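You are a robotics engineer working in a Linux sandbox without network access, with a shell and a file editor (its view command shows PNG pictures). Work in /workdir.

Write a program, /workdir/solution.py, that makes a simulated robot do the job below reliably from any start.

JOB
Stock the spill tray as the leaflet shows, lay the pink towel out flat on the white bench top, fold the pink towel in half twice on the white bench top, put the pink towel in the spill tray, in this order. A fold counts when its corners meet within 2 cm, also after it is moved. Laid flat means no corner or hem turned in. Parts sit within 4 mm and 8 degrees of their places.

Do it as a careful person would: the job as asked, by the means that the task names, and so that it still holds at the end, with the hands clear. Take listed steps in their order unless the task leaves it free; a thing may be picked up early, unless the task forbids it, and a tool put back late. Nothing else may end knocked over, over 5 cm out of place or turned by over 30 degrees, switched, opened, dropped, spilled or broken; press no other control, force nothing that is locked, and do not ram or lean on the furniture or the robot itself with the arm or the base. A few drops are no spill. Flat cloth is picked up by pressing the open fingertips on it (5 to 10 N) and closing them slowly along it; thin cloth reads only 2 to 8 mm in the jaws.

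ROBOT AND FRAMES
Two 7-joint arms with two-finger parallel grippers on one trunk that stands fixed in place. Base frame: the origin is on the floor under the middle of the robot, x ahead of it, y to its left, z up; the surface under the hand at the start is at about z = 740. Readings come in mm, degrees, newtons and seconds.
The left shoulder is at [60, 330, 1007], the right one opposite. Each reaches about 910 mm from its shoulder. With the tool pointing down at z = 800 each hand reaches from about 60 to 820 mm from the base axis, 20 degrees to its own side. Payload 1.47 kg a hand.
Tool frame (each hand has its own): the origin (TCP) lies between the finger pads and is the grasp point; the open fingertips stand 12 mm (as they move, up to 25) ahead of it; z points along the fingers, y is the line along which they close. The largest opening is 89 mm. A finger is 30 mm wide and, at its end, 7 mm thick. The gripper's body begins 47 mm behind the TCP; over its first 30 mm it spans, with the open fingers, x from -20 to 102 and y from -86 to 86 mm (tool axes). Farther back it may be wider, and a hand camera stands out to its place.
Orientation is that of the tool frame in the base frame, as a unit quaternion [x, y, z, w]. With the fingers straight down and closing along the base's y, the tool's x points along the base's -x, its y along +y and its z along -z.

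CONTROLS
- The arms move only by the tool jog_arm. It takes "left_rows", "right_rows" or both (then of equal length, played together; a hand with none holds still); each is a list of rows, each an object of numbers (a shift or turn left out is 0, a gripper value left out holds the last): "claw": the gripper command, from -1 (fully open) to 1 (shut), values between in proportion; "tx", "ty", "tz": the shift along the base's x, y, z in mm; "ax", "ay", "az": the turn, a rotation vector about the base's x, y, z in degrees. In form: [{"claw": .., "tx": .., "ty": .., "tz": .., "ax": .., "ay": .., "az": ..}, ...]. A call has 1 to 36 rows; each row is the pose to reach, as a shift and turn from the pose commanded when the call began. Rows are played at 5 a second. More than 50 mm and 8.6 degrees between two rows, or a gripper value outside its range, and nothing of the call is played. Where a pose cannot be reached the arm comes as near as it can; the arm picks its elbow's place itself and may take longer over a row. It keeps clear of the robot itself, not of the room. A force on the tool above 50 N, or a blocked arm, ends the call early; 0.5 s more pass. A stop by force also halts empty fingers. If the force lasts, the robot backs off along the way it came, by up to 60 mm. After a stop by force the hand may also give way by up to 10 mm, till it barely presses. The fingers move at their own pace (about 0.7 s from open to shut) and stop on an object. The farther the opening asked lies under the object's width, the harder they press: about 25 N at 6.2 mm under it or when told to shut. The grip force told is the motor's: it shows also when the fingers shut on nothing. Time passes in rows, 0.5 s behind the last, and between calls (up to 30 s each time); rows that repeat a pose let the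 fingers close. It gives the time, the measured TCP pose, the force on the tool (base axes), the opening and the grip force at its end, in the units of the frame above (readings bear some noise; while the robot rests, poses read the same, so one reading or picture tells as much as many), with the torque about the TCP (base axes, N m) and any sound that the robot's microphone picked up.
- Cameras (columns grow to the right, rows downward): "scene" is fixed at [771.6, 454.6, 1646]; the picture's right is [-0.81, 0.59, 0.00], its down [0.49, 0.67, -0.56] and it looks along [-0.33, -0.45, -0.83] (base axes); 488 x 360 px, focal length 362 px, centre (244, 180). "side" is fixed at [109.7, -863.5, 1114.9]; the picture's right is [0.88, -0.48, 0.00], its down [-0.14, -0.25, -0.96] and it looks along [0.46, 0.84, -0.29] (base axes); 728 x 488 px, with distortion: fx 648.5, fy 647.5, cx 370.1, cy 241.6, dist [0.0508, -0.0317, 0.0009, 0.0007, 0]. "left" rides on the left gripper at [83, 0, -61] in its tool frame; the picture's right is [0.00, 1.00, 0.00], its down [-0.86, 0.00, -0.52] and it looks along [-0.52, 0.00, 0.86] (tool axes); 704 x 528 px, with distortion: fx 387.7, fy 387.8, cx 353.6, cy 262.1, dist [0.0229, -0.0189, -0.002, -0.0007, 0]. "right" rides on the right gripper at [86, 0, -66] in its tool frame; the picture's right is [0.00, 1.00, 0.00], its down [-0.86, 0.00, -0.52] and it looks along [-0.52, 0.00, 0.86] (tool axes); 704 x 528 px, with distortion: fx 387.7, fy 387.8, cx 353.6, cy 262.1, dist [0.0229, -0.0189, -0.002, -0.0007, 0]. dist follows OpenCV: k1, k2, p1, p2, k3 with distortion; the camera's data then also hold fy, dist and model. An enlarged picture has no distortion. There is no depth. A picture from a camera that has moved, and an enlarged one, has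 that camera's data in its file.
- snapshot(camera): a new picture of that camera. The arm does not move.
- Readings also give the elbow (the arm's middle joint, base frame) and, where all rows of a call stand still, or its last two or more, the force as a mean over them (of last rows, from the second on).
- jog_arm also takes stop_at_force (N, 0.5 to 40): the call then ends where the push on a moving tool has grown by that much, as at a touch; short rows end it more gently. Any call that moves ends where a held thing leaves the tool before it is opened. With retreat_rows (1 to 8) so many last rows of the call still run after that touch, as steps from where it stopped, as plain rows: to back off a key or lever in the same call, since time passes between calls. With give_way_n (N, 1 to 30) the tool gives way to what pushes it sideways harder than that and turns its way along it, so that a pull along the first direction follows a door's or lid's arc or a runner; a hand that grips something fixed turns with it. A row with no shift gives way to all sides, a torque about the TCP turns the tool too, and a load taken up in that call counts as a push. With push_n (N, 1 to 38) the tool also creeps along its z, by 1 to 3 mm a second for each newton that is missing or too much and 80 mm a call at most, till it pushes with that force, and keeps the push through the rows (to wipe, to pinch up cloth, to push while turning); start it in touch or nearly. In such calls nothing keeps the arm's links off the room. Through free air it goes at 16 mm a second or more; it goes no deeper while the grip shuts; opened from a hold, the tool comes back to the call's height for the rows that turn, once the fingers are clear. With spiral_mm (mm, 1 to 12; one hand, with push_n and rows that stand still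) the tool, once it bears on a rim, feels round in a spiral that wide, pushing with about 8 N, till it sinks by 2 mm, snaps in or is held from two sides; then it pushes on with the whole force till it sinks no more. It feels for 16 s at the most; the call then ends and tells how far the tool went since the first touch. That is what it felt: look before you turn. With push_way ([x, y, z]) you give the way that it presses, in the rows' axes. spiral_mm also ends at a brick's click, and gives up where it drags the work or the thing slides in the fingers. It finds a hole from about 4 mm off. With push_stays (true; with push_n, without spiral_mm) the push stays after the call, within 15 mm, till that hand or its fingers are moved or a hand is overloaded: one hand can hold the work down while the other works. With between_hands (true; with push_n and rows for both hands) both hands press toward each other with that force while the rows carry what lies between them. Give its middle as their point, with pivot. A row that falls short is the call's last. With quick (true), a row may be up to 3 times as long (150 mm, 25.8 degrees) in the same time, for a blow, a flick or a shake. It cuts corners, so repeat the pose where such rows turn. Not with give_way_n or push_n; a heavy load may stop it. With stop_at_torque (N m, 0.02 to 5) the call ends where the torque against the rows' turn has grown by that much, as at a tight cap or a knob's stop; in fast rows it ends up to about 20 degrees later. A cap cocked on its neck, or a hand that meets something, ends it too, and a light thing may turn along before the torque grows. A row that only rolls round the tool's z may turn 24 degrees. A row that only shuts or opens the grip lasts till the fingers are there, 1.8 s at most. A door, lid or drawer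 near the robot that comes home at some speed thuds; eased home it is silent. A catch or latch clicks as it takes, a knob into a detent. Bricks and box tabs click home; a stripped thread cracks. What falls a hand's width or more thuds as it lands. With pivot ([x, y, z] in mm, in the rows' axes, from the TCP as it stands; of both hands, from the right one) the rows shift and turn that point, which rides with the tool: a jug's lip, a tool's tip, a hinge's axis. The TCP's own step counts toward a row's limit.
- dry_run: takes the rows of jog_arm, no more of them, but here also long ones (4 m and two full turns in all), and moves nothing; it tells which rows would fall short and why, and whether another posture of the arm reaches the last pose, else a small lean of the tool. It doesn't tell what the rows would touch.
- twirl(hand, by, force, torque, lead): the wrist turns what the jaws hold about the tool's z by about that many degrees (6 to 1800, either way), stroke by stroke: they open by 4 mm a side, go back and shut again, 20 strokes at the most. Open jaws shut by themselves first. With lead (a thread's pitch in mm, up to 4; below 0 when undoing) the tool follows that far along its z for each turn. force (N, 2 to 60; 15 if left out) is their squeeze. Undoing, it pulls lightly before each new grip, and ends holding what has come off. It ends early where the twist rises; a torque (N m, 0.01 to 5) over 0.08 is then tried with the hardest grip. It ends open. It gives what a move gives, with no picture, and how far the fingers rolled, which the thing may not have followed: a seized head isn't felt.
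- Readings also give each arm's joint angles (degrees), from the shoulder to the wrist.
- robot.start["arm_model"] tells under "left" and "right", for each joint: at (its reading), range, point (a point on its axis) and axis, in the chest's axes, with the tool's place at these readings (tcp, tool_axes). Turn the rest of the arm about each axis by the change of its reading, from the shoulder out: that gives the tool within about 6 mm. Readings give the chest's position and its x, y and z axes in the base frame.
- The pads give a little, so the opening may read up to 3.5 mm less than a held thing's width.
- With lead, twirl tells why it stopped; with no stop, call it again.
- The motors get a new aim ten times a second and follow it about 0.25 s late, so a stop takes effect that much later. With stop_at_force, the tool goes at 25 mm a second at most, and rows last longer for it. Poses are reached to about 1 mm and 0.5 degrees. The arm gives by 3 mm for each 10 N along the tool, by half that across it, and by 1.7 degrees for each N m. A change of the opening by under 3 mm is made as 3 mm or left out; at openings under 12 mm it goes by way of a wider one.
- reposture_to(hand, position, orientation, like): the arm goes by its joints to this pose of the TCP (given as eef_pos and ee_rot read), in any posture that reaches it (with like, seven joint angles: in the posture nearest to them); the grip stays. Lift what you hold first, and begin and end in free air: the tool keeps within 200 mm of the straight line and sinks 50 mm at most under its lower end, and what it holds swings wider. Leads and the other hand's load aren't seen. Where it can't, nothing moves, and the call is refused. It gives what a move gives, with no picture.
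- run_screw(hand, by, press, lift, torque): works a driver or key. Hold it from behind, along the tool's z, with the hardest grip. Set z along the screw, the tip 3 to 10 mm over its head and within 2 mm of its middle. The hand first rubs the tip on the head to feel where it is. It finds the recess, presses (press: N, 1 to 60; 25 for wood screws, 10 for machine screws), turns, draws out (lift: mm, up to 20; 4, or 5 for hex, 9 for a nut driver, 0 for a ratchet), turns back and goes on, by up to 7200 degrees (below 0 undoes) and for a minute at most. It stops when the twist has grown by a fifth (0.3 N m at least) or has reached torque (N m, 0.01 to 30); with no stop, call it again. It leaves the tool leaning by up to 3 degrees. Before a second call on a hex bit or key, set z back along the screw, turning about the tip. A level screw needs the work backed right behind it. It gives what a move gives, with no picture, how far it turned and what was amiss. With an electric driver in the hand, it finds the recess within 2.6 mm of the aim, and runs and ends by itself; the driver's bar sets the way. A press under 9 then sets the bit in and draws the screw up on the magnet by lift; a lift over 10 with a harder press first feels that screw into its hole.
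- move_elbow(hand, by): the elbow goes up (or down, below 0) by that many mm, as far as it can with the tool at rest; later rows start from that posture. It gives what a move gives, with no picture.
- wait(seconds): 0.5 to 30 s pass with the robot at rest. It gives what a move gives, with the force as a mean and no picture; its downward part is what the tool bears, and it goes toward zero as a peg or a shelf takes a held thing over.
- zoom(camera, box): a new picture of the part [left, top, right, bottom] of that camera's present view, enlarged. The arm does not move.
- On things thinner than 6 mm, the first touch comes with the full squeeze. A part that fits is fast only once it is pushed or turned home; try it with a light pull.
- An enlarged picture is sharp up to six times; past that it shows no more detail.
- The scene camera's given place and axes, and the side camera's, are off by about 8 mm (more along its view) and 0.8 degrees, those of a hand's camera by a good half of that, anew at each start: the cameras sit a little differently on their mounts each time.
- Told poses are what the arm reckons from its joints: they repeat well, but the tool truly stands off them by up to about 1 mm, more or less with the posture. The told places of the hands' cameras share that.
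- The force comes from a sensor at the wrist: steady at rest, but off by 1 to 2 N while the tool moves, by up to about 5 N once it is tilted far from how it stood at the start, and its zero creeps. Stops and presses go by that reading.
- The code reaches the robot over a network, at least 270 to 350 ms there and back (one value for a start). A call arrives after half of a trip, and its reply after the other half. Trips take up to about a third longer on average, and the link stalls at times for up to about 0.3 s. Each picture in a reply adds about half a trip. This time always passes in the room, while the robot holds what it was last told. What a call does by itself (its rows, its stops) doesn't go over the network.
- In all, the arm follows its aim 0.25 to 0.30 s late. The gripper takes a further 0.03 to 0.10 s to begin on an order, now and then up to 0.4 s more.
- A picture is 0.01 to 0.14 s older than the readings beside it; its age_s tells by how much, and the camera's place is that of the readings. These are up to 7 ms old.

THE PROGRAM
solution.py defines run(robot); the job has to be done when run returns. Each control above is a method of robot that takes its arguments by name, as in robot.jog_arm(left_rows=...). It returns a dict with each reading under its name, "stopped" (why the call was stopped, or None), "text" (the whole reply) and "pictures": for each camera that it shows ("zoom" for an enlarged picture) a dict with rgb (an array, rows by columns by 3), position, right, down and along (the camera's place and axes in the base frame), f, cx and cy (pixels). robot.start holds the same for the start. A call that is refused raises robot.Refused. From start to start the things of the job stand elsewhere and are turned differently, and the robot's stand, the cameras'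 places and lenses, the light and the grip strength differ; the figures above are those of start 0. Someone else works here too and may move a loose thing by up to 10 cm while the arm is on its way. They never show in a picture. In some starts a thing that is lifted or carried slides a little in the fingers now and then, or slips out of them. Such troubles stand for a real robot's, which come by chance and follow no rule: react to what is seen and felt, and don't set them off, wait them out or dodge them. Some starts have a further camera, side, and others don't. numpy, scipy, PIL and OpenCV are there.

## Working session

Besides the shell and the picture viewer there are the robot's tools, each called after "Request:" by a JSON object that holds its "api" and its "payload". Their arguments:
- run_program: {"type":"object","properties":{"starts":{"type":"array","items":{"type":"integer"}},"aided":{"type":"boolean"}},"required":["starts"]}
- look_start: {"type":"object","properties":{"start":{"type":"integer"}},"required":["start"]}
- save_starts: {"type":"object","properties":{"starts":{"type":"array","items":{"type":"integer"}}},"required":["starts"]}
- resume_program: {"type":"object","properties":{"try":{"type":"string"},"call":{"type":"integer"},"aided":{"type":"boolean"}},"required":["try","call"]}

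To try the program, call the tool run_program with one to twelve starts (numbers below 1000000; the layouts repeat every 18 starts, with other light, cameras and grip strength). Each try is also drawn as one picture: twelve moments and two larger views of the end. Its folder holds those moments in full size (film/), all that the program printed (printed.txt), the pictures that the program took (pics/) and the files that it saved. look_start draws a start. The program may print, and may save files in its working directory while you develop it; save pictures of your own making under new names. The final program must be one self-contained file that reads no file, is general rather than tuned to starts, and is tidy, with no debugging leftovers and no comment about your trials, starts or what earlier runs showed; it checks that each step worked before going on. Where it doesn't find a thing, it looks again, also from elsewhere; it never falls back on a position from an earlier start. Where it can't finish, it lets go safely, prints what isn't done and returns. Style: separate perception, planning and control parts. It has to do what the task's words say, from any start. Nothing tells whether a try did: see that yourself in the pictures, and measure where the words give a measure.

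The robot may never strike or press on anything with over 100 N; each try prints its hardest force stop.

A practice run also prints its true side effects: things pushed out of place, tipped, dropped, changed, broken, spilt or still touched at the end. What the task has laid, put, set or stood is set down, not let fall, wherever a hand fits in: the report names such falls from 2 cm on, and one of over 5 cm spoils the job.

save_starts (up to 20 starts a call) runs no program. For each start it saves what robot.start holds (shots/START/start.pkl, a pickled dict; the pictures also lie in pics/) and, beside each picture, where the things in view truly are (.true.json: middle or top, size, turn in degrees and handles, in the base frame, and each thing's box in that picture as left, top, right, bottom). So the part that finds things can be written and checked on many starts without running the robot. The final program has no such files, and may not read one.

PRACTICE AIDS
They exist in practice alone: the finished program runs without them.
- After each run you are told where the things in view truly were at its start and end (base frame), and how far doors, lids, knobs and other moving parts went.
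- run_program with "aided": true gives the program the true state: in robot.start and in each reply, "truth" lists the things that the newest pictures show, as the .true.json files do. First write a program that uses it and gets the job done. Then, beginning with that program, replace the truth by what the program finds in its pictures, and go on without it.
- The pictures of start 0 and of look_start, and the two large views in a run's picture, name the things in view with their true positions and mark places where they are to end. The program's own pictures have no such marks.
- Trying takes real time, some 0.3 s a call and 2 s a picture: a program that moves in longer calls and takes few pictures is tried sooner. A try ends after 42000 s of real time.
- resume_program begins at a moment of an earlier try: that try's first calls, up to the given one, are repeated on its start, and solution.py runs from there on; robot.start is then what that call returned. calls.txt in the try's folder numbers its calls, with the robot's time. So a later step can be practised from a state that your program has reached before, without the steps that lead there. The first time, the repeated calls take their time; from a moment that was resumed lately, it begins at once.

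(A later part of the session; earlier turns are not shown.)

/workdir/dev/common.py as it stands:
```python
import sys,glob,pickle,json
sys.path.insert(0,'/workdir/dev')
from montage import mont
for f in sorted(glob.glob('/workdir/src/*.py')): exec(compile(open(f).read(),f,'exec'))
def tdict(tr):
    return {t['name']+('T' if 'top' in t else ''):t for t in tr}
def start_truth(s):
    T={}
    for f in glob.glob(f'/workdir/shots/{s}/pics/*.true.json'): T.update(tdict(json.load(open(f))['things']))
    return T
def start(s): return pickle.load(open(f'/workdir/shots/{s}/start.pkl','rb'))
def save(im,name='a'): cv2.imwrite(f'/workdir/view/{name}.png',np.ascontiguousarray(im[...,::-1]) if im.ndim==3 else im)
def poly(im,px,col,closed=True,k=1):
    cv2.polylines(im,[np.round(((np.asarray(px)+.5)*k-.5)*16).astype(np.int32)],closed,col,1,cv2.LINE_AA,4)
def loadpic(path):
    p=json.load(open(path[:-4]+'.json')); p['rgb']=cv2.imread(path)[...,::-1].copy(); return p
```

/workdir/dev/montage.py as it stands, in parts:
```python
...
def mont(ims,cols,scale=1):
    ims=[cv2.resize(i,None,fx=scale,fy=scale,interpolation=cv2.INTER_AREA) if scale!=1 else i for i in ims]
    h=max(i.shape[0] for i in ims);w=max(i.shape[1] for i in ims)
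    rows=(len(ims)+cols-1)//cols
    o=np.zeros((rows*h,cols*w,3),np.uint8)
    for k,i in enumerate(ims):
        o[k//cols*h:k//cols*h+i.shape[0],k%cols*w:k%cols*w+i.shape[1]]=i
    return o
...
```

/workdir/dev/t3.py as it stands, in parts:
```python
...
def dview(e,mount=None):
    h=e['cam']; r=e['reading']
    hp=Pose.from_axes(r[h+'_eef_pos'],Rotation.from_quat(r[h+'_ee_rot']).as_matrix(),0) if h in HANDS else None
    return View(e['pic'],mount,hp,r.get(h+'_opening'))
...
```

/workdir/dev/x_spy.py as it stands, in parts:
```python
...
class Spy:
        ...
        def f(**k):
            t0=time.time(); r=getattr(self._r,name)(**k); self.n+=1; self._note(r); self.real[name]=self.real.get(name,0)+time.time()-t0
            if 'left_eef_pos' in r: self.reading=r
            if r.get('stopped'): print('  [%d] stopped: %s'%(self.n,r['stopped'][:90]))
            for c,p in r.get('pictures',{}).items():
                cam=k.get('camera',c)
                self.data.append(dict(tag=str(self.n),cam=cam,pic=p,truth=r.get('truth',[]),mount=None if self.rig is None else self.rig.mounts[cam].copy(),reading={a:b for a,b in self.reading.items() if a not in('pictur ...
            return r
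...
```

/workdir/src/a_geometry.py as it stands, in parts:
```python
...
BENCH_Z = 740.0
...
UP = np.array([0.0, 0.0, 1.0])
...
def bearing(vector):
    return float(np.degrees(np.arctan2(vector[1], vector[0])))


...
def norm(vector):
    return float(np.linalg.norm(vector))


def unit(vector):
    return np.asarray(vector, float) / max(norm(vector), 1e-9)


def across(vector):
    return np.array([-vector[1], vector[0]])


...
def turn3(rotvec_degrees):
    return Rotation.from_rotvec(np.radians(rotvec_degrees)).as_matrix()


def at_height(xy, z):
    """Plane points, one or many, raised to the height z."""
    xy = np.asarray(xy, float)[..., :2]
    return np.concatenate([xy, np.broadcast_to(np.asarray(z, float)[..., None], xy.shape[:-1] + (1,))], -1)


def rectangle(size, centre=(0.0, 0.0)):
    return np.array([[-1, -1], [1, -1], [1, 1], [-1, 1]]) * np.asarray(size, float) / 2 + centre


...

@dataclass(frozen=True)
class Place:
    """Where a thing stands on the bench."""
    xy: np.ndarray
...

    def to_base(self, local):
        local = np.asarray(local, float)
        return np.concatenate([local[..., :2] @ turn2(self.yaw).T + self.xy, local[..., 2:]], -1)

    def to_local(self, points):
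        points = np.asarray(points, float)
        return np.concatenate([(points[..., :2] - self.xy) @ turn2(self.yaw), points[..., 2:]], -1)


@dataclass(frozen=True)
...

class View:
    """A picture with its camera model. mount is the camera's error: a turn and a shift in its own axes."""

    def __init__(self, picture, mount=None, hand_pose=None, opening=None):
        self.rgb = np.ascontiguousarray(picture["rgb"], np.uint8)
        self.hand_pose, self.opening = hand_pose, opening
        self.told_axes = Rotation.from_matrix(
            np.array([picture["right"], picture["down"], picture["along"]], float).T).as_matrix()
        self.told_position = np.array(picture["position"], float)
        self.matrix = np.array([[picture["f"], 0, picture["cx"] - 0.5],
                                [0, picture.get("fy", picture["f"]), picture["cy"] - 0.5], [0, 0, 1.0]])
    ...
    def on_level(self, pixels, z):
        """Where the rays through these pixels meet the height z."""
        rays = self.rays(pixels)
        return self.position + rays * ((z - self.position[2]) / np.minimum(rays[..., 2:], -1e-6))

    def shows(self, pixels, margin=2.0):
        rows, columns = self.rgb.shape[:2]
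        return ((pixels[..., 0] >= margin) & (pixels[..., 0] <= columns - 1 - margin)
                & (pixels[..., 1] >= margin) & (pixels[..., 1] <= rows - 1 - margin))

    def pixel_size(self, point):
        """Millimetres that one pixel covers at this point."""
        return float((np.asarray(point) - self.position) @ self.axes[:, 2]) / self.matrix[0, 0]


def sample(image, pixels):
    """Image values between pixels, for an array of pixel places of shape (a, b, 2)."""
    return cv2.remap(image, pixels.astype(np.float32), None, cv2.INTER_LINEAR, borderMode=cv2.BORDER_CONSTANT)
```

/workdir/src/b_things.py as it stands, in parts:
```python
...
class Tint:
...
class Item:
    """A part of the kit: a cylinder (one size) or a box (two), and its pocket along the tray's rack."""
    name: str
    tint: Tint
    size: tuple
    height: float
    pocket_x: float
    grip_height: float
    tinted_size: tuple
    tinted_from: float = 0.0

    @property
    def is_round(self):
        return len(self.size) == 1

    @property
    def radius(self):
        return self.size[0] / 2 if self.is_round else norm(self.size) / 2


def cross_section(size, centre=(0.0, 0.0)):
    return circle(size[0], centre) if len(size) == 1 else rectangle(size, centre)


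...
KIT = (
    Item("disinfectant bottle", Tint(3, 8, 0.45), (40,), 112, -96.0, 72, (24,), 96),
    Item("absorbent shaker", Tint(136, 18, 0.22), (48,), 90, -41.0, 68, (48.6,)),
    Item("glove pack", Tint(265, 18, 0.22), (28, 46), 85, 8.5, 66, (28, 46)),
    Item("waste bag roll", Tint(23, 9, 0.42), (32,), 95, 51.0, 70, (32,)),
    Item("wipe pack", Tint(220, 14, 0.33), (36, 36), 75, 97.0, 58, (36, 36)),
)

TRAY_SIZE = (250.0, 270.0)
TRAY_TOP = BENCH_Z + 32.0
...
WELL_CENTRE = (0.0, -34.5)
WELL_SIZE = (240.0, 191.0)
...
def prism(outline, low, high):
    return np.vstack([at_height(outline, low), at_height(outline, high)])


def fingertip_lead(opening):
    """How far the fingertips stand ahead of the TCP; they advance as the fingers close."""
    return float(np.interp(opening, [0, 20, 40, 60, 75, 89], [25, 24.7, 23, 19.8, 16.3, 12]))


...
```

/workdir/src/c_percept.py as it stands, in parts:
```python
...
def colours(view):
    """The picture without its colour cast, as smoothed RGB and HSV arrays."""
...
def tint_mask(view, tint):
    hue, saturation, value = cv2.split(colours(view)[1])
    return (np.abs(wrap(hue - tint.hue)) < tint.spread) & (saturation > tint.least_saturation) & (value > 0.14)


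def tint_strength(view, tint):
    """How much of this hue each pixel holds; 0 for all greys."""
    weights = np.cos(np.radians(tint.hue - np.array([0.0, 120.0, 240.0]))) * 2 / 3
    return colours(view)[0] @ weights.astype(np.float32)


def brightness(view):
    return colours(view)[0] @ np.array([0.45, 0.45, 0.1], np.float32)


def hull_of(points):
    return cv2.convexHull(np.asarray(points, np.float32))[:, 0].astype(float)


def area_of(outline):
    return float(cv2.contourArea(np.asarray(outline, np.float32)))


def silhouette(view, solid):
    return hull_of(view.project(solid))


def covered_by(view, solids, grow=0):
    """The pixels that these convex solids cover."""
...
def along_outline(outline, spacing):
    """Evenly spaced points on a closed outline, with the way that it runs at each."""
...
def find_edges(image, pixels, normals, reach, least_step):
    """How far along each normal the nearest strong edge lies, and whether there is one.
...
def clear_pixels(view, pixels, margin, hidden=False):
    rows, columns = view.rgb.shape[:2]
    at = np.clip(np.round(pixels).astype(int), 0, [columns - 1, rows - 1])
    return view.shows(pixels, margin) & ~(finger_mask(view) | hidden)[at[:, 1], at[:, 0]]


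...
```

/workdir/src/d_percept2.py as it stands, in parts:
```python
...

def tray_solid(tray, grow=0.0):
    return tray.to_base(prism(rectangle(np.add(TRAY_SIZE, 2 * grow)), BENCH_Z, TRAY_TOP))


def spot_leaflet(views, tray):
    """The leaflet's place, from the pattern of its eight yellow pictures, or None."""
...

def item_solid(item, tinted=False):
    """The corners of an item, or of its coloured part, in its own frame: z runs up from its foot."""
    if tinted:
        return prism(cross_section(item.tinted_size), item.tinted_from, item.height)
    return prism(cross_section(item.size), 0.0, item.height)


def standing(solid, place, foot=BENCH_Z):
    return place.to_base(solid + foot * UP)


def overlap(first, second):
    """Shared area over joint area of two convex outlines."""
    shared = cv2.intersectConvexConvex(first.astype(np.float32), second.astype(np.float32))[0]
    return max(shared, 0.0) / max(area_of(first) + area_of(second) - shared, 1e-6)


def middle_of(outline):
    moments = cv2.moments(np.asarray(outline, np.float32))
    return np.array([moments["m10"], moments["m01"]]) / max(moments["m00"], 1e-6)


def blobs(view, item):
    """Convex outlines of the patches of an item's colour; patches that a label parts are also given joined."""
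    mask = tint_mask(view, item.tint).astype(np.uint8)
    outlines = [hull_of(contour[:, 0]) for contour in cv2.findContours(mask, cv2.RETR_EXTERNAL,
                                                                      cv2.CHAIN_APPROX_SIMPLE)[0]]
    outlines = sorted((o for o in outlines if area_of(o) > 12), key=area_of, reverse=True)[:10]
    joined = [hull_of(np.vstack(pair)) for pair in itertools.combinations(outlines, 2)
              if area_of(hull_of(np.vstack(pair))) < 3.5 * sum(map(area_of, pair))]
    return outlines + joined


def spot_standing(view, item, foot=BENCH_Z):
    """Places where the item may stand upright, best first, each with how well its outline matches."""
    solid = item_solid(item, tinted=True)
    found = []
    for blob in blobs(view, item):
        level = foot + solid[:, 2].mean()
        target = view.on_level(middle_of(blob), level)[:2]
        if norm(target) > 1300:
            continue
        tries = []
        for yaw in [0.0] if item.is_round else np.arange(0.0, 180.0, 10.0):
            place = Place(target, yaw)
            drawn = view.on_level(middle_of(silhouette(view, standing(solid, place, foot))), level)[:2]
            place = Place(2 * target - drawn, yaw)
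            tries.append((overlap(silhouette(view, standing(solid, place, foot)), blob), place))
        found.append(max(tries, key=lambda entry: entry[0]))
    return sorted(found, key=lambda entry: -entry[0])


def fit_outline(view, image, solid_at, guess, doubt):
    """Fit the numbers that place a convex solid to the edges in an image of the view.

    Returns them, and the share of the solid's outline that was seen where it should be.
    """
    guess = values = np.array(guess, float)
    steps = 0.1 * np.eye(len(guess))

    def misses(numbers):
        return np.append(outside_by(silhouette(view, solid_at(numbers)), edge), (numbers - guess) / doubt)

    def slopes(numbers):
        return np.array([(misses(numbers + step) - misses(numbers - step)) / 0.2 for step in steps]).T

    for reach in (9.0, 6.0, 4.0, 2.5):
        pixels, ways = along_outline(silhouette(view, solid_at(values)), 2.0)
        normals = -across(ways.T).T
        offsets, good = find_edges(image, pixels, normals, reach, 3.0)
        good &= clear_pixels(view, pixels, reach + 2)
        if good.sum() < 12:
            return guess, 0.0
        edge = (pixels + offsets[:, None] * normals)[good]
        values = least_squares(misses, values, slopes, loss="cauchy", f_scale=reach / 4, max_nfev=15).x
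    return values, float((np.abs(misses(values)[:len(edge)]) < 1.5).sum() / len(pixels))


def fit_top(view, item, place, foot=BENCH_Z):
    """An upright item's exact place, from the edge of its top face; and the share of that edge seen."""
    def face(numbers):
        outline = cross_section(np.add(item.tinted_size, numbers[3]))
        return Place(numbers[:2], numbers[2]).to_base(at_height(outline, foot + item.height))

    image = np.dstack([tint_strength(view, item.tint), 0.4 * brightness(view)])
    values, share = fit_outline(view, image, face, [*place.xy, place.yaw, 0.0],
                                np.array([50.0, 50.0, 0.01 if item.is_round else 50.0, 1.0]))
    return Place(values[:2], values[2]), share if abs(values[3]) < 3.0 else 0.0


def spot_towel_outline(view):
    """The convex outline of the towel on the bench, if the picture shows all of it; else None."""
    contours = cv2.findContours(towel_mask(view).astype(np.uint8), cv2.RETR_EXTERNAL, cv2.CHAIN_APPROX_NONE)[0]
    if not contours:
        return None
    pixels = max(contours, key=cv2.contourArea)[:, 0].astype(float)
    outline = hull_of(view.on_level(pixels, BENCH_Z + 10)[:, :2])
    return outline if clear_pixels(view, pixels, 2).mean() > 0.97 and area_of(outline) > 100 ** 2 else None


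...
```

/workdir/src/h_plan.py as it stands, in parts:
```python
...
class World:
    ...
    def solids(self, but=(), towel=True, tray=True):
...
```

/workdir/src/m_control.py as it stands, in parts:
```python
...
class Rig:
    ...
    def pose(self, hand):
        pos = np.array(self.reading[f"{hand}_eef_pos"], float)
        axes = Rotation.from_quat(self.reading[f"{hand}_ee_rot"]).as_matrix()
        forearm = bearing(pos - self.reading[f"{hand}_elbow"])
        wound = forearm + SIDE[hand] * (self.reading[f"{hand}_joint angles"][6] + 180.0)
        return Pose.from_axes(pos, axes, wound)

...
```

View /workdir/view/a.png

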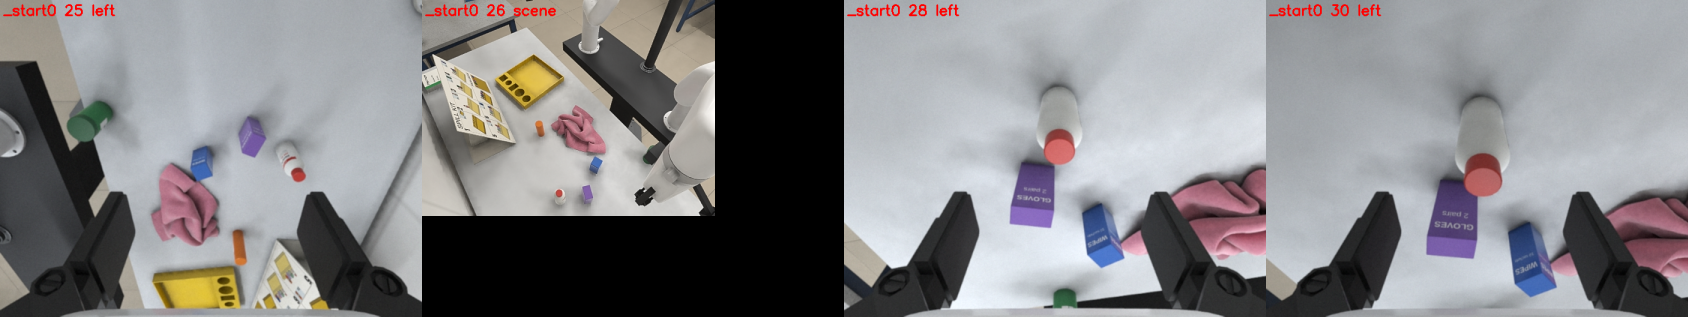

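```bash
cd /workdir && cp -r src src_old && python3 - <<'EOF'
import re
def sub(path, old, new):
    s=open(path).read(); assert s.count(old)==1,(path,old[:50],s.count(old)); open(path,'w').write(s.replace(old,new))
g='src/a_geometry.py'
sub(g,'''@dataclass(frozen=True)
class Pose:
    """A hand's pose.''','''class Rigid:
    """Something with a place, pos, and its own axes, the columns of axes."""

    def to_base(self, local):
        return np.asarray(local, float) @ self.axes.T + self.pos

    def to_local(self, points):
        return (np.asarray(points, float) - self.pos) @ self.axes

    def relative(self, frame):
        return Frame(self.to_local(frame.pos), self.axes.T @ frame.axes)

    def carrying(self, frame):
        return Frame(self.to_base(frame.pos), self.axes @ frame.axes)


@dataclass(frozen=True)
class Frame(Rigid):
    """An item's pose, in the base frame or a hand's: pos is its foot, and its z runs to its top."""
    pos: np.ndarray
    axes: np.ndarray

    @property
    def is_upright(self):
        return self.axes[2, 2] > 0.9

    @property
    def yaw(self):
        return bearing(self.axes[:, 0 if self.is_upright else 2])


@dataclass(frozen=True)
class Pose(Rigid):
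    """A hand's pose.''')
sub(g,'''
    def to_base(self, local):
        return np.asarray(local, float) @ self.axes.T + self.pos

    def to_local(self, points):
        return (np.asarray(points, float) - self.pos) @ self.axes


class View:''','''

class View:''')
sub(g,'''def at_height(xy, z):''','''def turn_onto(first, second):
    """The smallest turn that takes one direction onto another."""
    axis = np.cross(first, second)
    return turn3(unit(axis) * np.degrees(np.arctan2(norm(axis), first @ second)))


def at_height(xy, z):''')
b='src/b_things.py'
sub(b,'''    """A part of the kit: a cylinder (one size) or a box (two), and its pocket along the tray's rack."""
''','''    """A part of the kit: a cylinder (one size) or a box (two), and its pocket along the tray's rack.

    At the height light_at it is lighter than at the same distance from its other end.
    """
''')
sub(b,'''    grip_height: float
''','''    grip_height: float
    light_at: float
''')
sub(b,'-96.0, 72,','-96.0, 70, 10,'); sub(b,'-41.0, 68,','-41.0, 64, 8,'); sub(b,'8.5, 66,','8.5, 62, 64,'); sub(b,'51.0, 70,','51.0, 66, 66,'); sub(b,'97.0, 58,','97.0, 58, 55,')
sub(b,'''def fingertip_lead(opening):''','''def item_solid(item, tinted=False):
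    """The corners of an item, or of its coloured part, in its own frame."""
    if tinted:
        return prism(cross_section(item.tinted_size), item.tinted_from, item.height)
    body = prism(cross_section(item.size), 0.0, item.tinted_from - 12 if item.tinted_from else item.height)
    return np.vstack([body, item_solid(item, tinted=True)]) if item.tinted_from else body


def item_middle(item, frame):
    return frame.to_base(item.height / 2 * UP)


def resting(item, xy, axes, level=BENCH_Z):
    """The item turned to these axes, with its middle over xy and its lowest point at that level."""
    lowest = (item_solid(item) @ axes[2]).min()
    return Frame(at_height(xy - item.height / 2 * axes[:2, 2], level - lowest), axes)


def tray_solid(tray, grow=0.0):
    return tray.to_base(prism(rectangle(np.add(TRAY_SIZE, 2 * grow)), BENCH_Z, TRAY_TOP))


def tray_parts(tray):
    """The tray's floor, rack and walls as convex solids."""
    width, depth = TRAY_SIZE
    rack = depth / 2 - WELL_CENTRE[1] - WELL_SIZE[1] / 2
    sides = [rectangle((width, rack), (0, (depth - rack) / 2)), rectangle((width, 5), (0, 2.5 - depth / 2)),
             rectangle((5, depth), (width / 2 - 2.5, 0)), rectangle((5, depth), (2.5 - width / 2, 0))]
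    return [tray.to_base(prism(side, BENCH_Z, TRAY_TOP)) for side in sides]


def fingertip_lead(opening):''')
sub(b,'''"""The tray's floor, rack and walls as convex solids."""''','''"""The tray's rack and walls as convex solids."""''')
d='src/d_percept2.py'
s=open(d).read()
s=s.replace('''def tray_solid(tray, grow=0.0):
    return tray.to_base(prism(rectangle(np.add(TRAY_SIZE, 2 * grow)), BENCH_Z, TRAY_TOP))


''','')
s=s[:s.index('def item_solid(')]+s[s.index('def overlap('):]
s=s[:s.index('def spot_standing(')]+'''def likeness(view, item, frame, blob):
    """How well the item in this pose explains a patch of its colour and the edges round it, from 0 to 1."""
    rows, columns = view.rgb.shape[:2]
    area, drawn = cv2.intersectConvexConvex(silhouette(view, frame.to_base(item_solid(item, True))).astype(np.float32),
                                            rectangle((columns, rows), (columns / 2, rows / 2)).astype(np.float32))
    score = overlap(drawn[:, 0], blob) if area > 1 else 0.0
    if score < 0.4 or not item.tinted_from:
        return score
    body = prism(cross_section(item.size), 0.0, item.tinted_from - 12)
    pixels, ways = along_outline(silhouette(view, frame.to_base(body)), 3.0)
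    reach = max(2.0, 1.5 / view.pixel_size(frame.pos))
    found = find_edges(colours(view)[0], pixels, across(ways.T).T, reach, 7.0)[1]
    return score * (0.6 + 0.4 * min(1.4 * found[clear_pixels(view, pixels, 4)].sum() / len(found), 1.0))


def top_end_cue(view, item, frame):
    """Above 0 where the item's light and dark ends lie as this pose has them."""
    def light(height):
        band = covered_by(view, [frame.to_base(prism(cross_section(item.size), height - 5, height + 5))])
        return brightness(view)[band].mean() if band.any() else 0.0
    return light(item.light_at) - light(item.height - item.light_at)


def attitudes(item, fallen):
    upright = [turn3(yaw * UP) for yaw in ([0.0] if item.is_round else np.arange(0.0, 180.0, 10.0))]
    lying = [turn3(yaw * UP) @ turn3([0.0, 90.0, 0.0]) @ turn3(roll * UP)
             for yaw in np.arange(0.0, 360.0 if item.tinted_from else 180.0, 6.0)
             for roll in ([0.0] if len(set(item.size)) == 1 else [0.0, 90.0])]
    return upright + lying if fallen else upright


def spot_item(view, item, levels_at, fallen):
    """Poses in which the item may rest, best first, each with its likeness; lying ones too if it may have fallen."""
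    tinted = item_solid(item, tinted=True)
    found = []
    for blob in blobs(view, item):
        middle = middle_of(blob)
        rough = view.on_level(middle, BENCH_Z + tinted[:, 2].mean())
        if not 0.1 < area_of(blob) * view.pixel_size(rough) ** 2 / (item.tinted_size[0] * np.ptp(tinted[:, 2])) < 5:
            continue
        tries = []
        for level, axes in itertools.product(levels_at(rough[:2]), attitudes(item, fallen)):
            frame = resting(item, rough[:2], axes, level)
            z = frame.to_base(tinted)[:, 2].mean()
            for _ in range(2):
                drawn = middle_of(silhouette(view, frame.to_base(tinted)))
                frame = replace(frame, pos=frame.pos + view.on_level(middle, z) - view.on_level(drawn, z))
            tries.append((likeness(view, item, frame, blob) - (0.0 if frame.is_upright else 0.05), frame))
        if tries:
            score, frame = max(tries, key=lambda entry: entry[0])
            if not frame.is_upright and not item.tinted_from and top_end_cue(view, item, frame) < 0:
                frame = Frame(frame.to_base(item.height * UP), turn3(180 * UP) @ frame.axes)
            found.append((score, frame))
    return sorted(found, key=lambda entry: -entry[0])


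def spot_in_hand(view, item, held):
    """Where a held item now sits in the tool frame, if it slid or swung between the pads; None if it is not seen."""
    hand = view.hand_pose

    def moved(slide, swing):
        turn = turn3([0.0, swing, 0.0])
        return Frame(turn @ (held.pos - slide * hand.axes[2]), turn @ held.axes)

    best = (0.5, None)
    for blob in blobs(view, item):
        for slide, swing in itertools.product(np.arange(0.0, 50.0, 2.0), np.arange(-60.0, 61.0, 6.0)):
            score = likeness(view, item, hand.carrying(moved(slide, swing)), blob) - 0.06 * (swing != 0)
            if score > best[0]:
                best = (score, moved(slide, swing))
    return best[1]


'''+s[s.index('def fit_outline('):]
s=s[:s.index('def fit_top(')]+'''def fit_top(view, item, frame):
    """An upright item's exact pose, from the edge of its top face; and the share of that edge seen."""
    def face(numbers):
        outline = cross_section(np.add(item.tinted_size, numbers[3]))
        return Place(numbers[:2], numbers[2]).to_base(at_height(outline, frame.pos[2] + item.height))

    image = np.dstack([tint_strength(view, item.tint), 0.4 * brightness(view)])
    values, share = fit_outline(view, image, face, [*frame.pos[:2], frame.yaw, 0.0],
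                                np.array([50.0, 50.0, 0.01 if item.is_round else 50.0, 1.0]))
    return Frame(at_height(values, frame.pos[2]), turn3(values[2] * UP)), share if abs(values[3]) < 3.0 else 0.0


'''+s[s.index('def spot_towel_outline('):]
open(d,'w').write(s)
EOF
cat > dev/t8.py <<'EOF'
exec(open('/workdir/dev/t3.py').read().split("if __name__")[0])
for run in ['005_start0','005_start3','005_start4','005_start5','004_start8']:
    d=pickle.load(open(f'runs/{run}/data.pkl','rb'))
    for e in d:
        if e['cam']!='right' or e['reading']['right_opening']>55 or e['reading']['right_gripper_force']<5: continue
        v=dview(e,e.get('mount')); T=tdict(e['truth'])
        for it in KIT:
            t=T.get(it.name)
            if not t: continue
            c=v.hand_pose.to_local(t['centre'])
            if norm(c)>70 or abs(c[1])>10: continue
            gh={'di':72,'ab':68,'gl':66,'wa':70,'wi':58}[it.name[:2]]
            held=Frame(np.array([0,0,gh*1.]),np.diag([-1.,1,-1]))
            t0=time.process_time(); f=spot_in_hand(v,it,held)
            print(run,e['tag'],it.name[:8],'true',c-[0,0,gh-it.height/2],t['tilt'],'est',f and (item_middle(it,f)-[0,0,gh-it.height/2],round(np.degrees(np.arccos(-f.axes[2,2])))),round(time.process_time()-t0,1))
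EOF
python3 dev/t8.py
```

```text
005_start0 50 disinfec true [-0.17 -0.24  0.8 ] 0 est (array([0., 0., 0.]), 0) 0.7
005_start0 54 disinfec true [0.31 0.56 0.3 ] 0 est (array([0., 0., 0.]), 0) 0.5
005_start0 89 absorben true [-2.06 -0.6  -0.4 ] 0 est (array([-8.97,  0.01,  4.58]), 18) 0.8
005_start0 93 absorben true [-1.81  0.55 -0.79] 0 est (array([-12.49,   0.  ,  -1.35]), 30) 1.0
005_start0 125 glove pa true [-1.6   0.35 -0.2 ] 0 est (array([0., 0., 0.]), 0) 0.3
005_start0 129 glove pa true [-1.6  -0.15 -0.5 ] 0 est (array([0., 0., 0.]), 0) 0.7
005_start0 144 waste ba true [-0.51  0.47 -0.3 ] 1 est (array([0., 0., 0.]), 0) 1.4
005_start0 148 waste ba true [-1.05  0.47 -0.6 ] 0 est (array([0., 0., 0.]), 0) 0.5
005_start0 178 wipe pac true [-0.07  0.49  0.  ] 0 est (array([0., 0., 0.]), 0) 0.6
005_start0 182 wipe pac true [-0.33  0.23 -0.  ] 0 est (array([0., 0., 0.]), 0) 0.3
005_start3 38 disinfec true [-2.46  0.71  4.1 ] 0 est (array([ 0.01, -0.01,  4.  ]), 0) 0.9
005_start3 42 disinfec true [-2.86  0.51  4.9 ] 0 est (array([ 0.01, -0.01,  4.  ]), 0) 0.8
005_start3 85 absorben true [-28.31   3.76  31.94] 37 est (array([-28.75,  -0.68,  41.91]), 24) 0.2
005_start3 89 absorben true [-45.74   3.   -11.93] 111 est (array([-61.56,   0.  ,  12.38]), 60) 0.2
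005_start3 117 glove pa true [-2.08  0.19 -0.4 ] 1 est (array([0., 0., 0.]), 0) 0.4
005_start3 121 glove pa true [-1.46  0.46  0.59] 0 est (array([0., 0., 0.]), 0) 0.3
005_start3 134 waste ba true [-2.47  0.44  0.5 ] 0 est (array([0., 0., 0.]), 0) 0.7
005_start3 138 waste ba true [-1.8  -0.11 -0.3 ] 0 est (array([0., 0., 0.]), 0) 0.5
005_start3 153 wipe pac true [-0.86 -0.59 -0.09] 1 est (array([0., 0., 0.]), 0) 0.6
005_start3 157 wipe pac true [-0.78 -0.2  -0.39] 1 est (array([0., 0., 0.]), 0) 0.2
005_start4 70 absorben true [-0.2  -0.16 -0.2 ] 0 est (array([0., 0., 0.]), 0) 0.2
005_start4 74 absorben true [-0.02  0.3   0.6 ] 1 est (array([-14.46,  -0.02,   2.14]), 30) 1.7
005_start4 106 glove pa true [ 0.65  0.37 -0.3 ] 1 est (array([0., 0., 0.]), 0) 0.1
005_start4 109 glove pa true [0.79 0.56 0.39] 0 est (array([0., 0., 0.]), 0) 0.2
005_start4 137 waste ba true [-0.03 -0.16 19.6 ] 1 est (array([ 0.08,  0.16, 20.  ]), 0) 0.2
005_start4 141 waste ba true [ 0.39  0.59 19.5 ] 0 est (array([-0.  ,  0.04, 20.  ]), 0) 2.2
005_start5 51 disinfec true [ 0.18 -0.21  0.7 ] 1 est (array([0., 0., 0.]), 0) 0.2
005_start5 53 disinfec true [-0.57  0.    0.3 ] 1 est (array([0., 0., 0.]), 0) 0.7
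005_start5 68 absorben true [-0.36 -0.45  0.7 ] 0 est (array([-0.02, -0.04, 16.  ]), 0) 0.9
005_start5 71 absorben true [ 0.59 -0.06  0.1 ] 0 est (array([-24.53,   0.1 ,  19.42]), 30) 0.8
005_start5 102 glove pa true [ 0.22 -0.45  1.4 ] 0 est (array([ 0.02, -0.01,  2.  ]), 0) 0.1
005_start5 106 glove pa true [-0.17  0.38  1.1 ] 0 est (array([-11.75,   0.  ,  -3.15]), 30) 0.2
005_start5 134 waste ba true [0.92 0.01 0.6 ] 1 est (array([0., 0., 0.]), 0) 0.2
005_start5 138 waste ba true [-0.39 -0.03  0.  ] 1 est (array([0., 0., 0.]), 0) 0.2
005_start5 152 wipe pac true [ 0.7  -0.33  0.6 ] 0 est (array([0., 0., 0.]), 0) 0.4
005_start5 156 wipe pac true [ 0.55 -0.44 -0.3 ] 1 est (array([0., 0., 0.]), 0) 0.1
004_start8 51 disinfec true [-0.87 -0.37  4.7 ] 0 est (array([ 0.01, -0.01,  4.  ]), 0) 0.6
004_start8 54 disinfec true [-0.5   0.61  4.8 ] 0 est (array([ 0.01, -0.  ,  2.  ]), 0) 0.6
```

```bash
cd /workdir && cat > dev/t9.py <<'EOF'
exec(open('/workdir/dev/t3.py').read().split("if __name__")[0])
ims=[]
for run,tag,k in [('005_start0','89',1),('005_start0','93',1),('005_start4','74',1),('005_start5','68',1),('005_start5','71',1),('005_start5','106',2),('005_start3','85',1),('005_start4','141',3)]:
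    e=[e for e in pickle.load(open(f'runs/{run}/data.pkl','rb')) if e['tag']==tag][0]; it=KIT[k]
    v=dview(e,e.get('mount')); im=v.rgb.copy()
    cs=cv2.findContours(tint_mask(v,it.tint).astype(np.uint8),cv2.RETR_EXTERNAL,cv2.CHAIN_APPROX_NONE)[0]; cv2.drawContours(im,cs,-1,(255,0,0),1)
    gh={'di':72,'ab':68,'gl':66,'wa':70,'wi':58}[it.name[:2]]
    poly(im,silhouette(v,v.hand_pose.carrying(Frame(np.array([0,0,gh*1.]),np.diag([-1.,1,-1]))).to_base(item_solid(it))),(0,255,255))
    ims.append(im[150:,170:530,::-1])
cv2.imwrite('view/a.png',mont(ims,4,1.0))
EOF
python3 dev/t9.py
```

```text
(no output)
```

View /workdir/view/a.png

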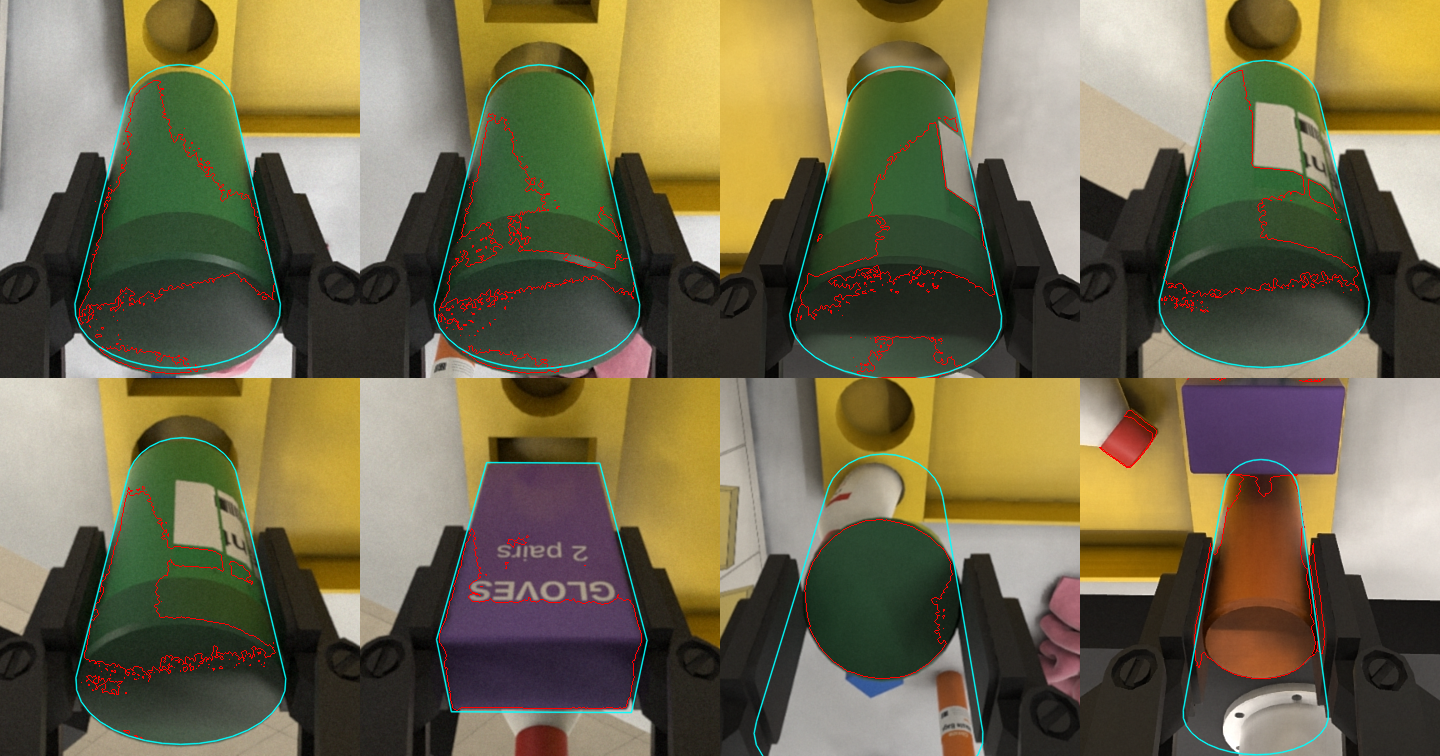

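```bash
cd /workdir && python3 - <<'EOF'
d='src/d_percept2.py'
s=open(d).read()
s=s[:s.index('def likeness(')]+'''def edge_share(view, solids, slack):
    """How much of these solids' outlines runs within so many millimetres of an edge in the picture, from 0 to 1."""
    pixels, ways = map(np.concatenate, zip(*(along_outline(silhouette(view, solid), 3.0) for solid in solids)))
    reach = max(2.0, round(slack / view.pixel_size(solids[0].mean(0))))
    steps = np.arange(-reach - 1.5, reach + 1.6)
    profile = sample(colours(view)[0], pixels[:, None] + steps[None, :, None] * across(ways.T).T[:, None])
    change = np.linalg.norm(profile[:, 3:] - profile[:, :-3], axis=2).max(1)
    seen = view.shows(pixels, reach + 2)
    return float(np.clip(change[seen] / 8 - 0.5, 0, 1).sum() / max(seen.sum(), 0.7 * len(seen)))


def likeness(view, item, frame, blob):
    """How well the item in this pose explains a patch of its colour, from 0 to 1."""
    score = overlap(silhouette(view, frame.to_base(item_solid(item, tinted=True))), blob)
    if score < 0.4 or not item.tinted_from:
        return score
    return score * min(0.55 + 0.55 * edge_share(view, [frame.to_base(item_body(item))], 1.5), 1.0)


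'''+s[s.index('def top_end_cue('):]
s=s[:s.index('def spot_in_hand(')]+'''def spot_in_hand(view, item, held):
    """Where a held item now sits in the tool frame: it may have slid down, or swung between the pads."""
    hand = view.hand_pose
    parts = [item_body(item), at_height(cross_section(item.tinted_size), item.height)]

    def moved(slide, swing):
        turn = turn3([0.0, swing, 0.0])
        return Frame(turn @ (held.pos - slide * hand.axes[2]), turn @ held.axes)

    def score(numbers):
        frame = hand.carrying(moved(*numbers))
        return (edge_share(view, [frame.to_base(part) for part in parts], 2.0)
                - 0.05 * (numbers[1] != 0) - numbers[0] / 1500)

    return moved(*max(itertools.product(np.arange(0.0, 47.0, 2.0), np.arange(-60.0, 61.0, 6.0)), key=score))


'''+s[s.index('def fit_outline('):]
open(d,'w').write(s)
b='src/b_things.py'
s=open(b).read()
s=s[:s.index('def item_solid(')]+'''def item_body(item):
    """The corners of an item below its neck, in its own frame."""
    return prism(cross_section(item.size), 0.0, item.tinted_from - NECK if item.tinted_from else item.height)


def item_solid(item, tinted=False):
    """The corners of an item, or of its coloured part, in its own frame."""
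    coloured = prism(cross_section(item.tinted_size), item.tinted_from, item.height)
    return coloured if tinted or not item.tinted_from else np.vstack([item_body(item), coloured])


'''+s[s.index('def item_middle('):]
s=s.replace('TRAY_SIZE = (250','NECK = 12.0\n\nTRAY_SIZE = (250').replace('Tint(136, 18, 0.22)','Tint(127, 27, 0.22)').replace('Tint(265, 18, 0.22)','Tint(275, 28, 0.22)')
open(b,'w').write(s)
EOF
python3 dev/t8.py | cut -c1-130
```

```text
005_start0 50 disinfec true [-0.17 -0.24  0.8 ] 0 est (array([0.01, 0.  , 2.  ]), 0) 0.6
005_start0 54 disinfec true [0.31 0.56 0.3 ] 0 est (array([4.16, 0.  , 3.56]), 12) 0.6
005_start0 89 absorben true [-2.06 -0.6  -0.4 ] 0 est (array([0., 0., 0.]), 0) 0.7
005_start0 93 absorben true [-1.81  0.55 -0.79] 0 est (array([0., 0., 0.]), 0) 0.7
005_start0 125 glove pa true [-1.6   0.35 -0.2 ] 0 est (array([0., 0., 0.]), 0) 0.3
005_start0 129 glove pa true [-1.6  -0.15 -0.5 ] 0 est (array([0., 0., 0.]), 0) 0.3
005_start0 144 waste ba true [-0.51  0.47 -0.3 ] 1 est (array([0., 0., 0.]), 0) 0.6
005_start0 148 waste ba true [-1.05  0.47 -0.6 ] 0 est (array([0., 0., 0.]), 0) 0.7
005_start0 178 wipe pac true [-0.07  0.49  0.  ] 0 est (array([0., 0., 0.]), 0) 0.3
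005_start0 182 wipe pac true [-0.33  0.23 -0.  ] 0 est (array([0., 0., 0.]), 0) 0.3
005_start3 38 disinfec true [-2.46  0.71  4.1 ] 0 est (array([ 0.01, -0.01,  8.  ]), 0) 0.7
005_start3 42 disinfec true [-2.86  0.51  4.9 ] 0 est (array([ 0.01, -0.01,  8.  ]), 0) 0.7
005_start3 85 absorben true [-28.31   3.76  31.94] 37 est (array([-12.58,  -0.54,  36.69]), 12) 0.7
005_start3 89 absorben true [-45.74   3.   -11.93] 111 est (array([-30.59,   0.  ,  29.77]), 30) 0.7
005_start3 117 glove pa true [-2.08  0.19 -0.4 ] 1 est (array([0., 0., 0.]), 0) 0.3
005_start3 121 glove pa true [-1.46  0.46  0.59] 0 est (array([0., 0., 0.]), 0) 0.3
005_start3 134 waste ba true [-2.47  0.44  0.5 ] 0 est (array([0.  , 0.01, 2.  ]), 0) 0.7
005_start3 138 waste ba true [-1.8  -0.11 -0.3 ] 0 est (array([0.  , 0.01, 2.  ]), 0) 0.7
005_start3 153 wipe pac true [-0.86 -0.59 -0.09] 1 est (array([0., 0., 0.]), 0) 0.3
005_start3 157 wipe pac true [-0.78 -0.2  -0.39] 1 est (array([0., 0., 0.]), 0) 0.3
005_start4 70 absorben true [-0.2  -0.16 -0.2 ] 0 est (array([0., 0., 0.]), 0) 0.7
005_start4 74 absorben true [-0.02  0.3   0.6 ] 1 est (array([0., 0., 0.]), 0) 0.7
005_start4 106 glove pa true [ 0.65  0.37 -0.3 ] 1 est (array([0., 0., 0.]), 0) 0.3
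005_start4 109 glove pa true [0.79 0.56 0.39] 0 est (array([0., 0., 0.]), 0) 0.3
005_start4 137 waste ba true [-0.03 -0.16 19.6 ] 1 est (array([ 0.08,  0.16, 20.  ]), 0) 0.7
005_start4 141 waste ba true [ 0.39  0.59 19.5 ] 0 est (array([-7.17,  0.02, 11.25]), 12) 0.6
005_start5 51 disinfec true [ 0.18 -0.21  0.7 ] 1 est (array([ 0.01, -0.01,  2.  ]), 0) 0.6
005_start5 53 disinfec true [-0.57  0.    0.3 ] 1 est (array([0.  , 0.04, 8.  ]), 0) 0.6
005_start5 68 absorben true [-0.36 -0.45  0.7 ] 0 est (array([0., 0., 0.]), 0) 0.7
005_start5 71 absorben true [ 0.59 -0.06  0.1 ] 0 est (array([0., 0., 0.]), 0) 0.7
005_start5 102 glove pa true [ 0.22 -0.45  1.4 ] 0 est (array([ 0.02, -0.01,  2.  ]), 0) 0.3
005_start5 106 glove pa true [-0.17  0.38  1.1 ] 0 est (array([0., 0., 0.]), 0) 0.3
005_start5 134 waste ba true [0.92 0.01 0.6 ] 1 est (array([0., 0., 0.]), 0) 0.6
005_start5 138 waste ba true [-0.39 -0.03  0.  ] 1 est (array([0., 0., 0.]), 0) 0.6
005_start5 152 wipe pac true [ 0.7  -0.33  0.6 ] 0 est (array([0., 0., 0.]), 0) 0.3
005_start5 156 wipe pac true [ 0.55 -0.44 -0.3 ] 1 est (array([0., 0., 0.]), 0) 0.3
004_start8 51 disinfec true [-0.87 -0.37  4.7 ] 0 est (array([ 0.04, -0.03, 12.  ]), 0) 0.7
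004_start8 54 disinfec true [-0.5   0.61  4.8 ] 0 est (array([ 2.54, -0.01,  7.87]), 6) 0.6
```

```bash
cd /workdir && python3 - <<'EOF'
d='src/d_percept2.py'
s=open(d).read()
old=s[s.index('    def score(numbers):\n        frame = hand.carrying'):s.index('def fit_outline(')]
s=s.replace(old,'''    def score(numbers):
        frame = hand.carrying(moved(*numbers))
        drawn = np.minimum(silhouette(view, frame.to_base(item_solid(item, tinted=True))), view.rgb.shape[1::-1])
        return (max((overlap(hull_of(drawn), blob) for blob in patches), default=0.0)
                + edge_share(view, [frame.to_base(part) for part in parts], 2.0) - 0.14 * (numbers[1] != 0))

    patches = blobs(view, item)
    return moved(*max(itertools.product(np.arange(0.0, 47.0, 2.0), np.arange(-60.0, 61.0, 6.0)), key=score))


''')
open(d,'w').write(s)
EOF
python3 dev/t8.py | cut -c1-130 | grep -v "array(\[0., 0., 0.\]), 0"
```

```text
005_start3 38 disinfec true [-2.46  0.71  4.1 ] 0 est (array([ 0.01, -0.01,  4.  ]), 0) 0.7
005_start3 42 disinfec true [-2.86  0.51  4.9 ] 0 est (array([ 0.01, -0.01,  4.  ]), 0) 0.7
005_start3 85 absorben true [-28.31   3.76  31.94] 37 est (array([-19.97,  -0.59,  38.85]), 18) 0.8
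005_start3 89 absorben true [-45.74   3.   -11.93] 111 est (array([-39.55,   0.  ,  20.78]), 42) 0.8
005_start3 134 waste ba true [-2.47  0.44  0.5 ] 0 est (array([0.  , 0.01, 2.  ]), 0) 0.8
005_start3 138 waste ba true [-1.8  -0.11 -0.3 ] 0 est (array([0.  , 0.01, 2.  ]), 0) 0.8
005_start4 137 waste ba true [-0.03 -0.16 19.6 ] 1 est (array([ 0.08,  0.16, 20.  ]), 0) 0.8
005_start4 141 waste ba true [ 0.39  0.59 19.5 ] 0 est (array([-0.  ,  0.04, 20.  ]), 0) 1.0
005_start5 102 glove pa true [ 0.22 -0.45  1.4 ] 0 est (array([ 0.02, -0.01,  2.  ]), 0) 0.4
004_start8 51 disinfec true [-0.87 -0.37  4.7 ] 0 est (array([ 0.01, -0.01,  4.  ]), 0) 0.7
004_start8 54 disinfec true [-0.5   0.61  4.8 ] 0 est (array([ 0.02, -0.  ,  4.  ]), 0) 0.7
```

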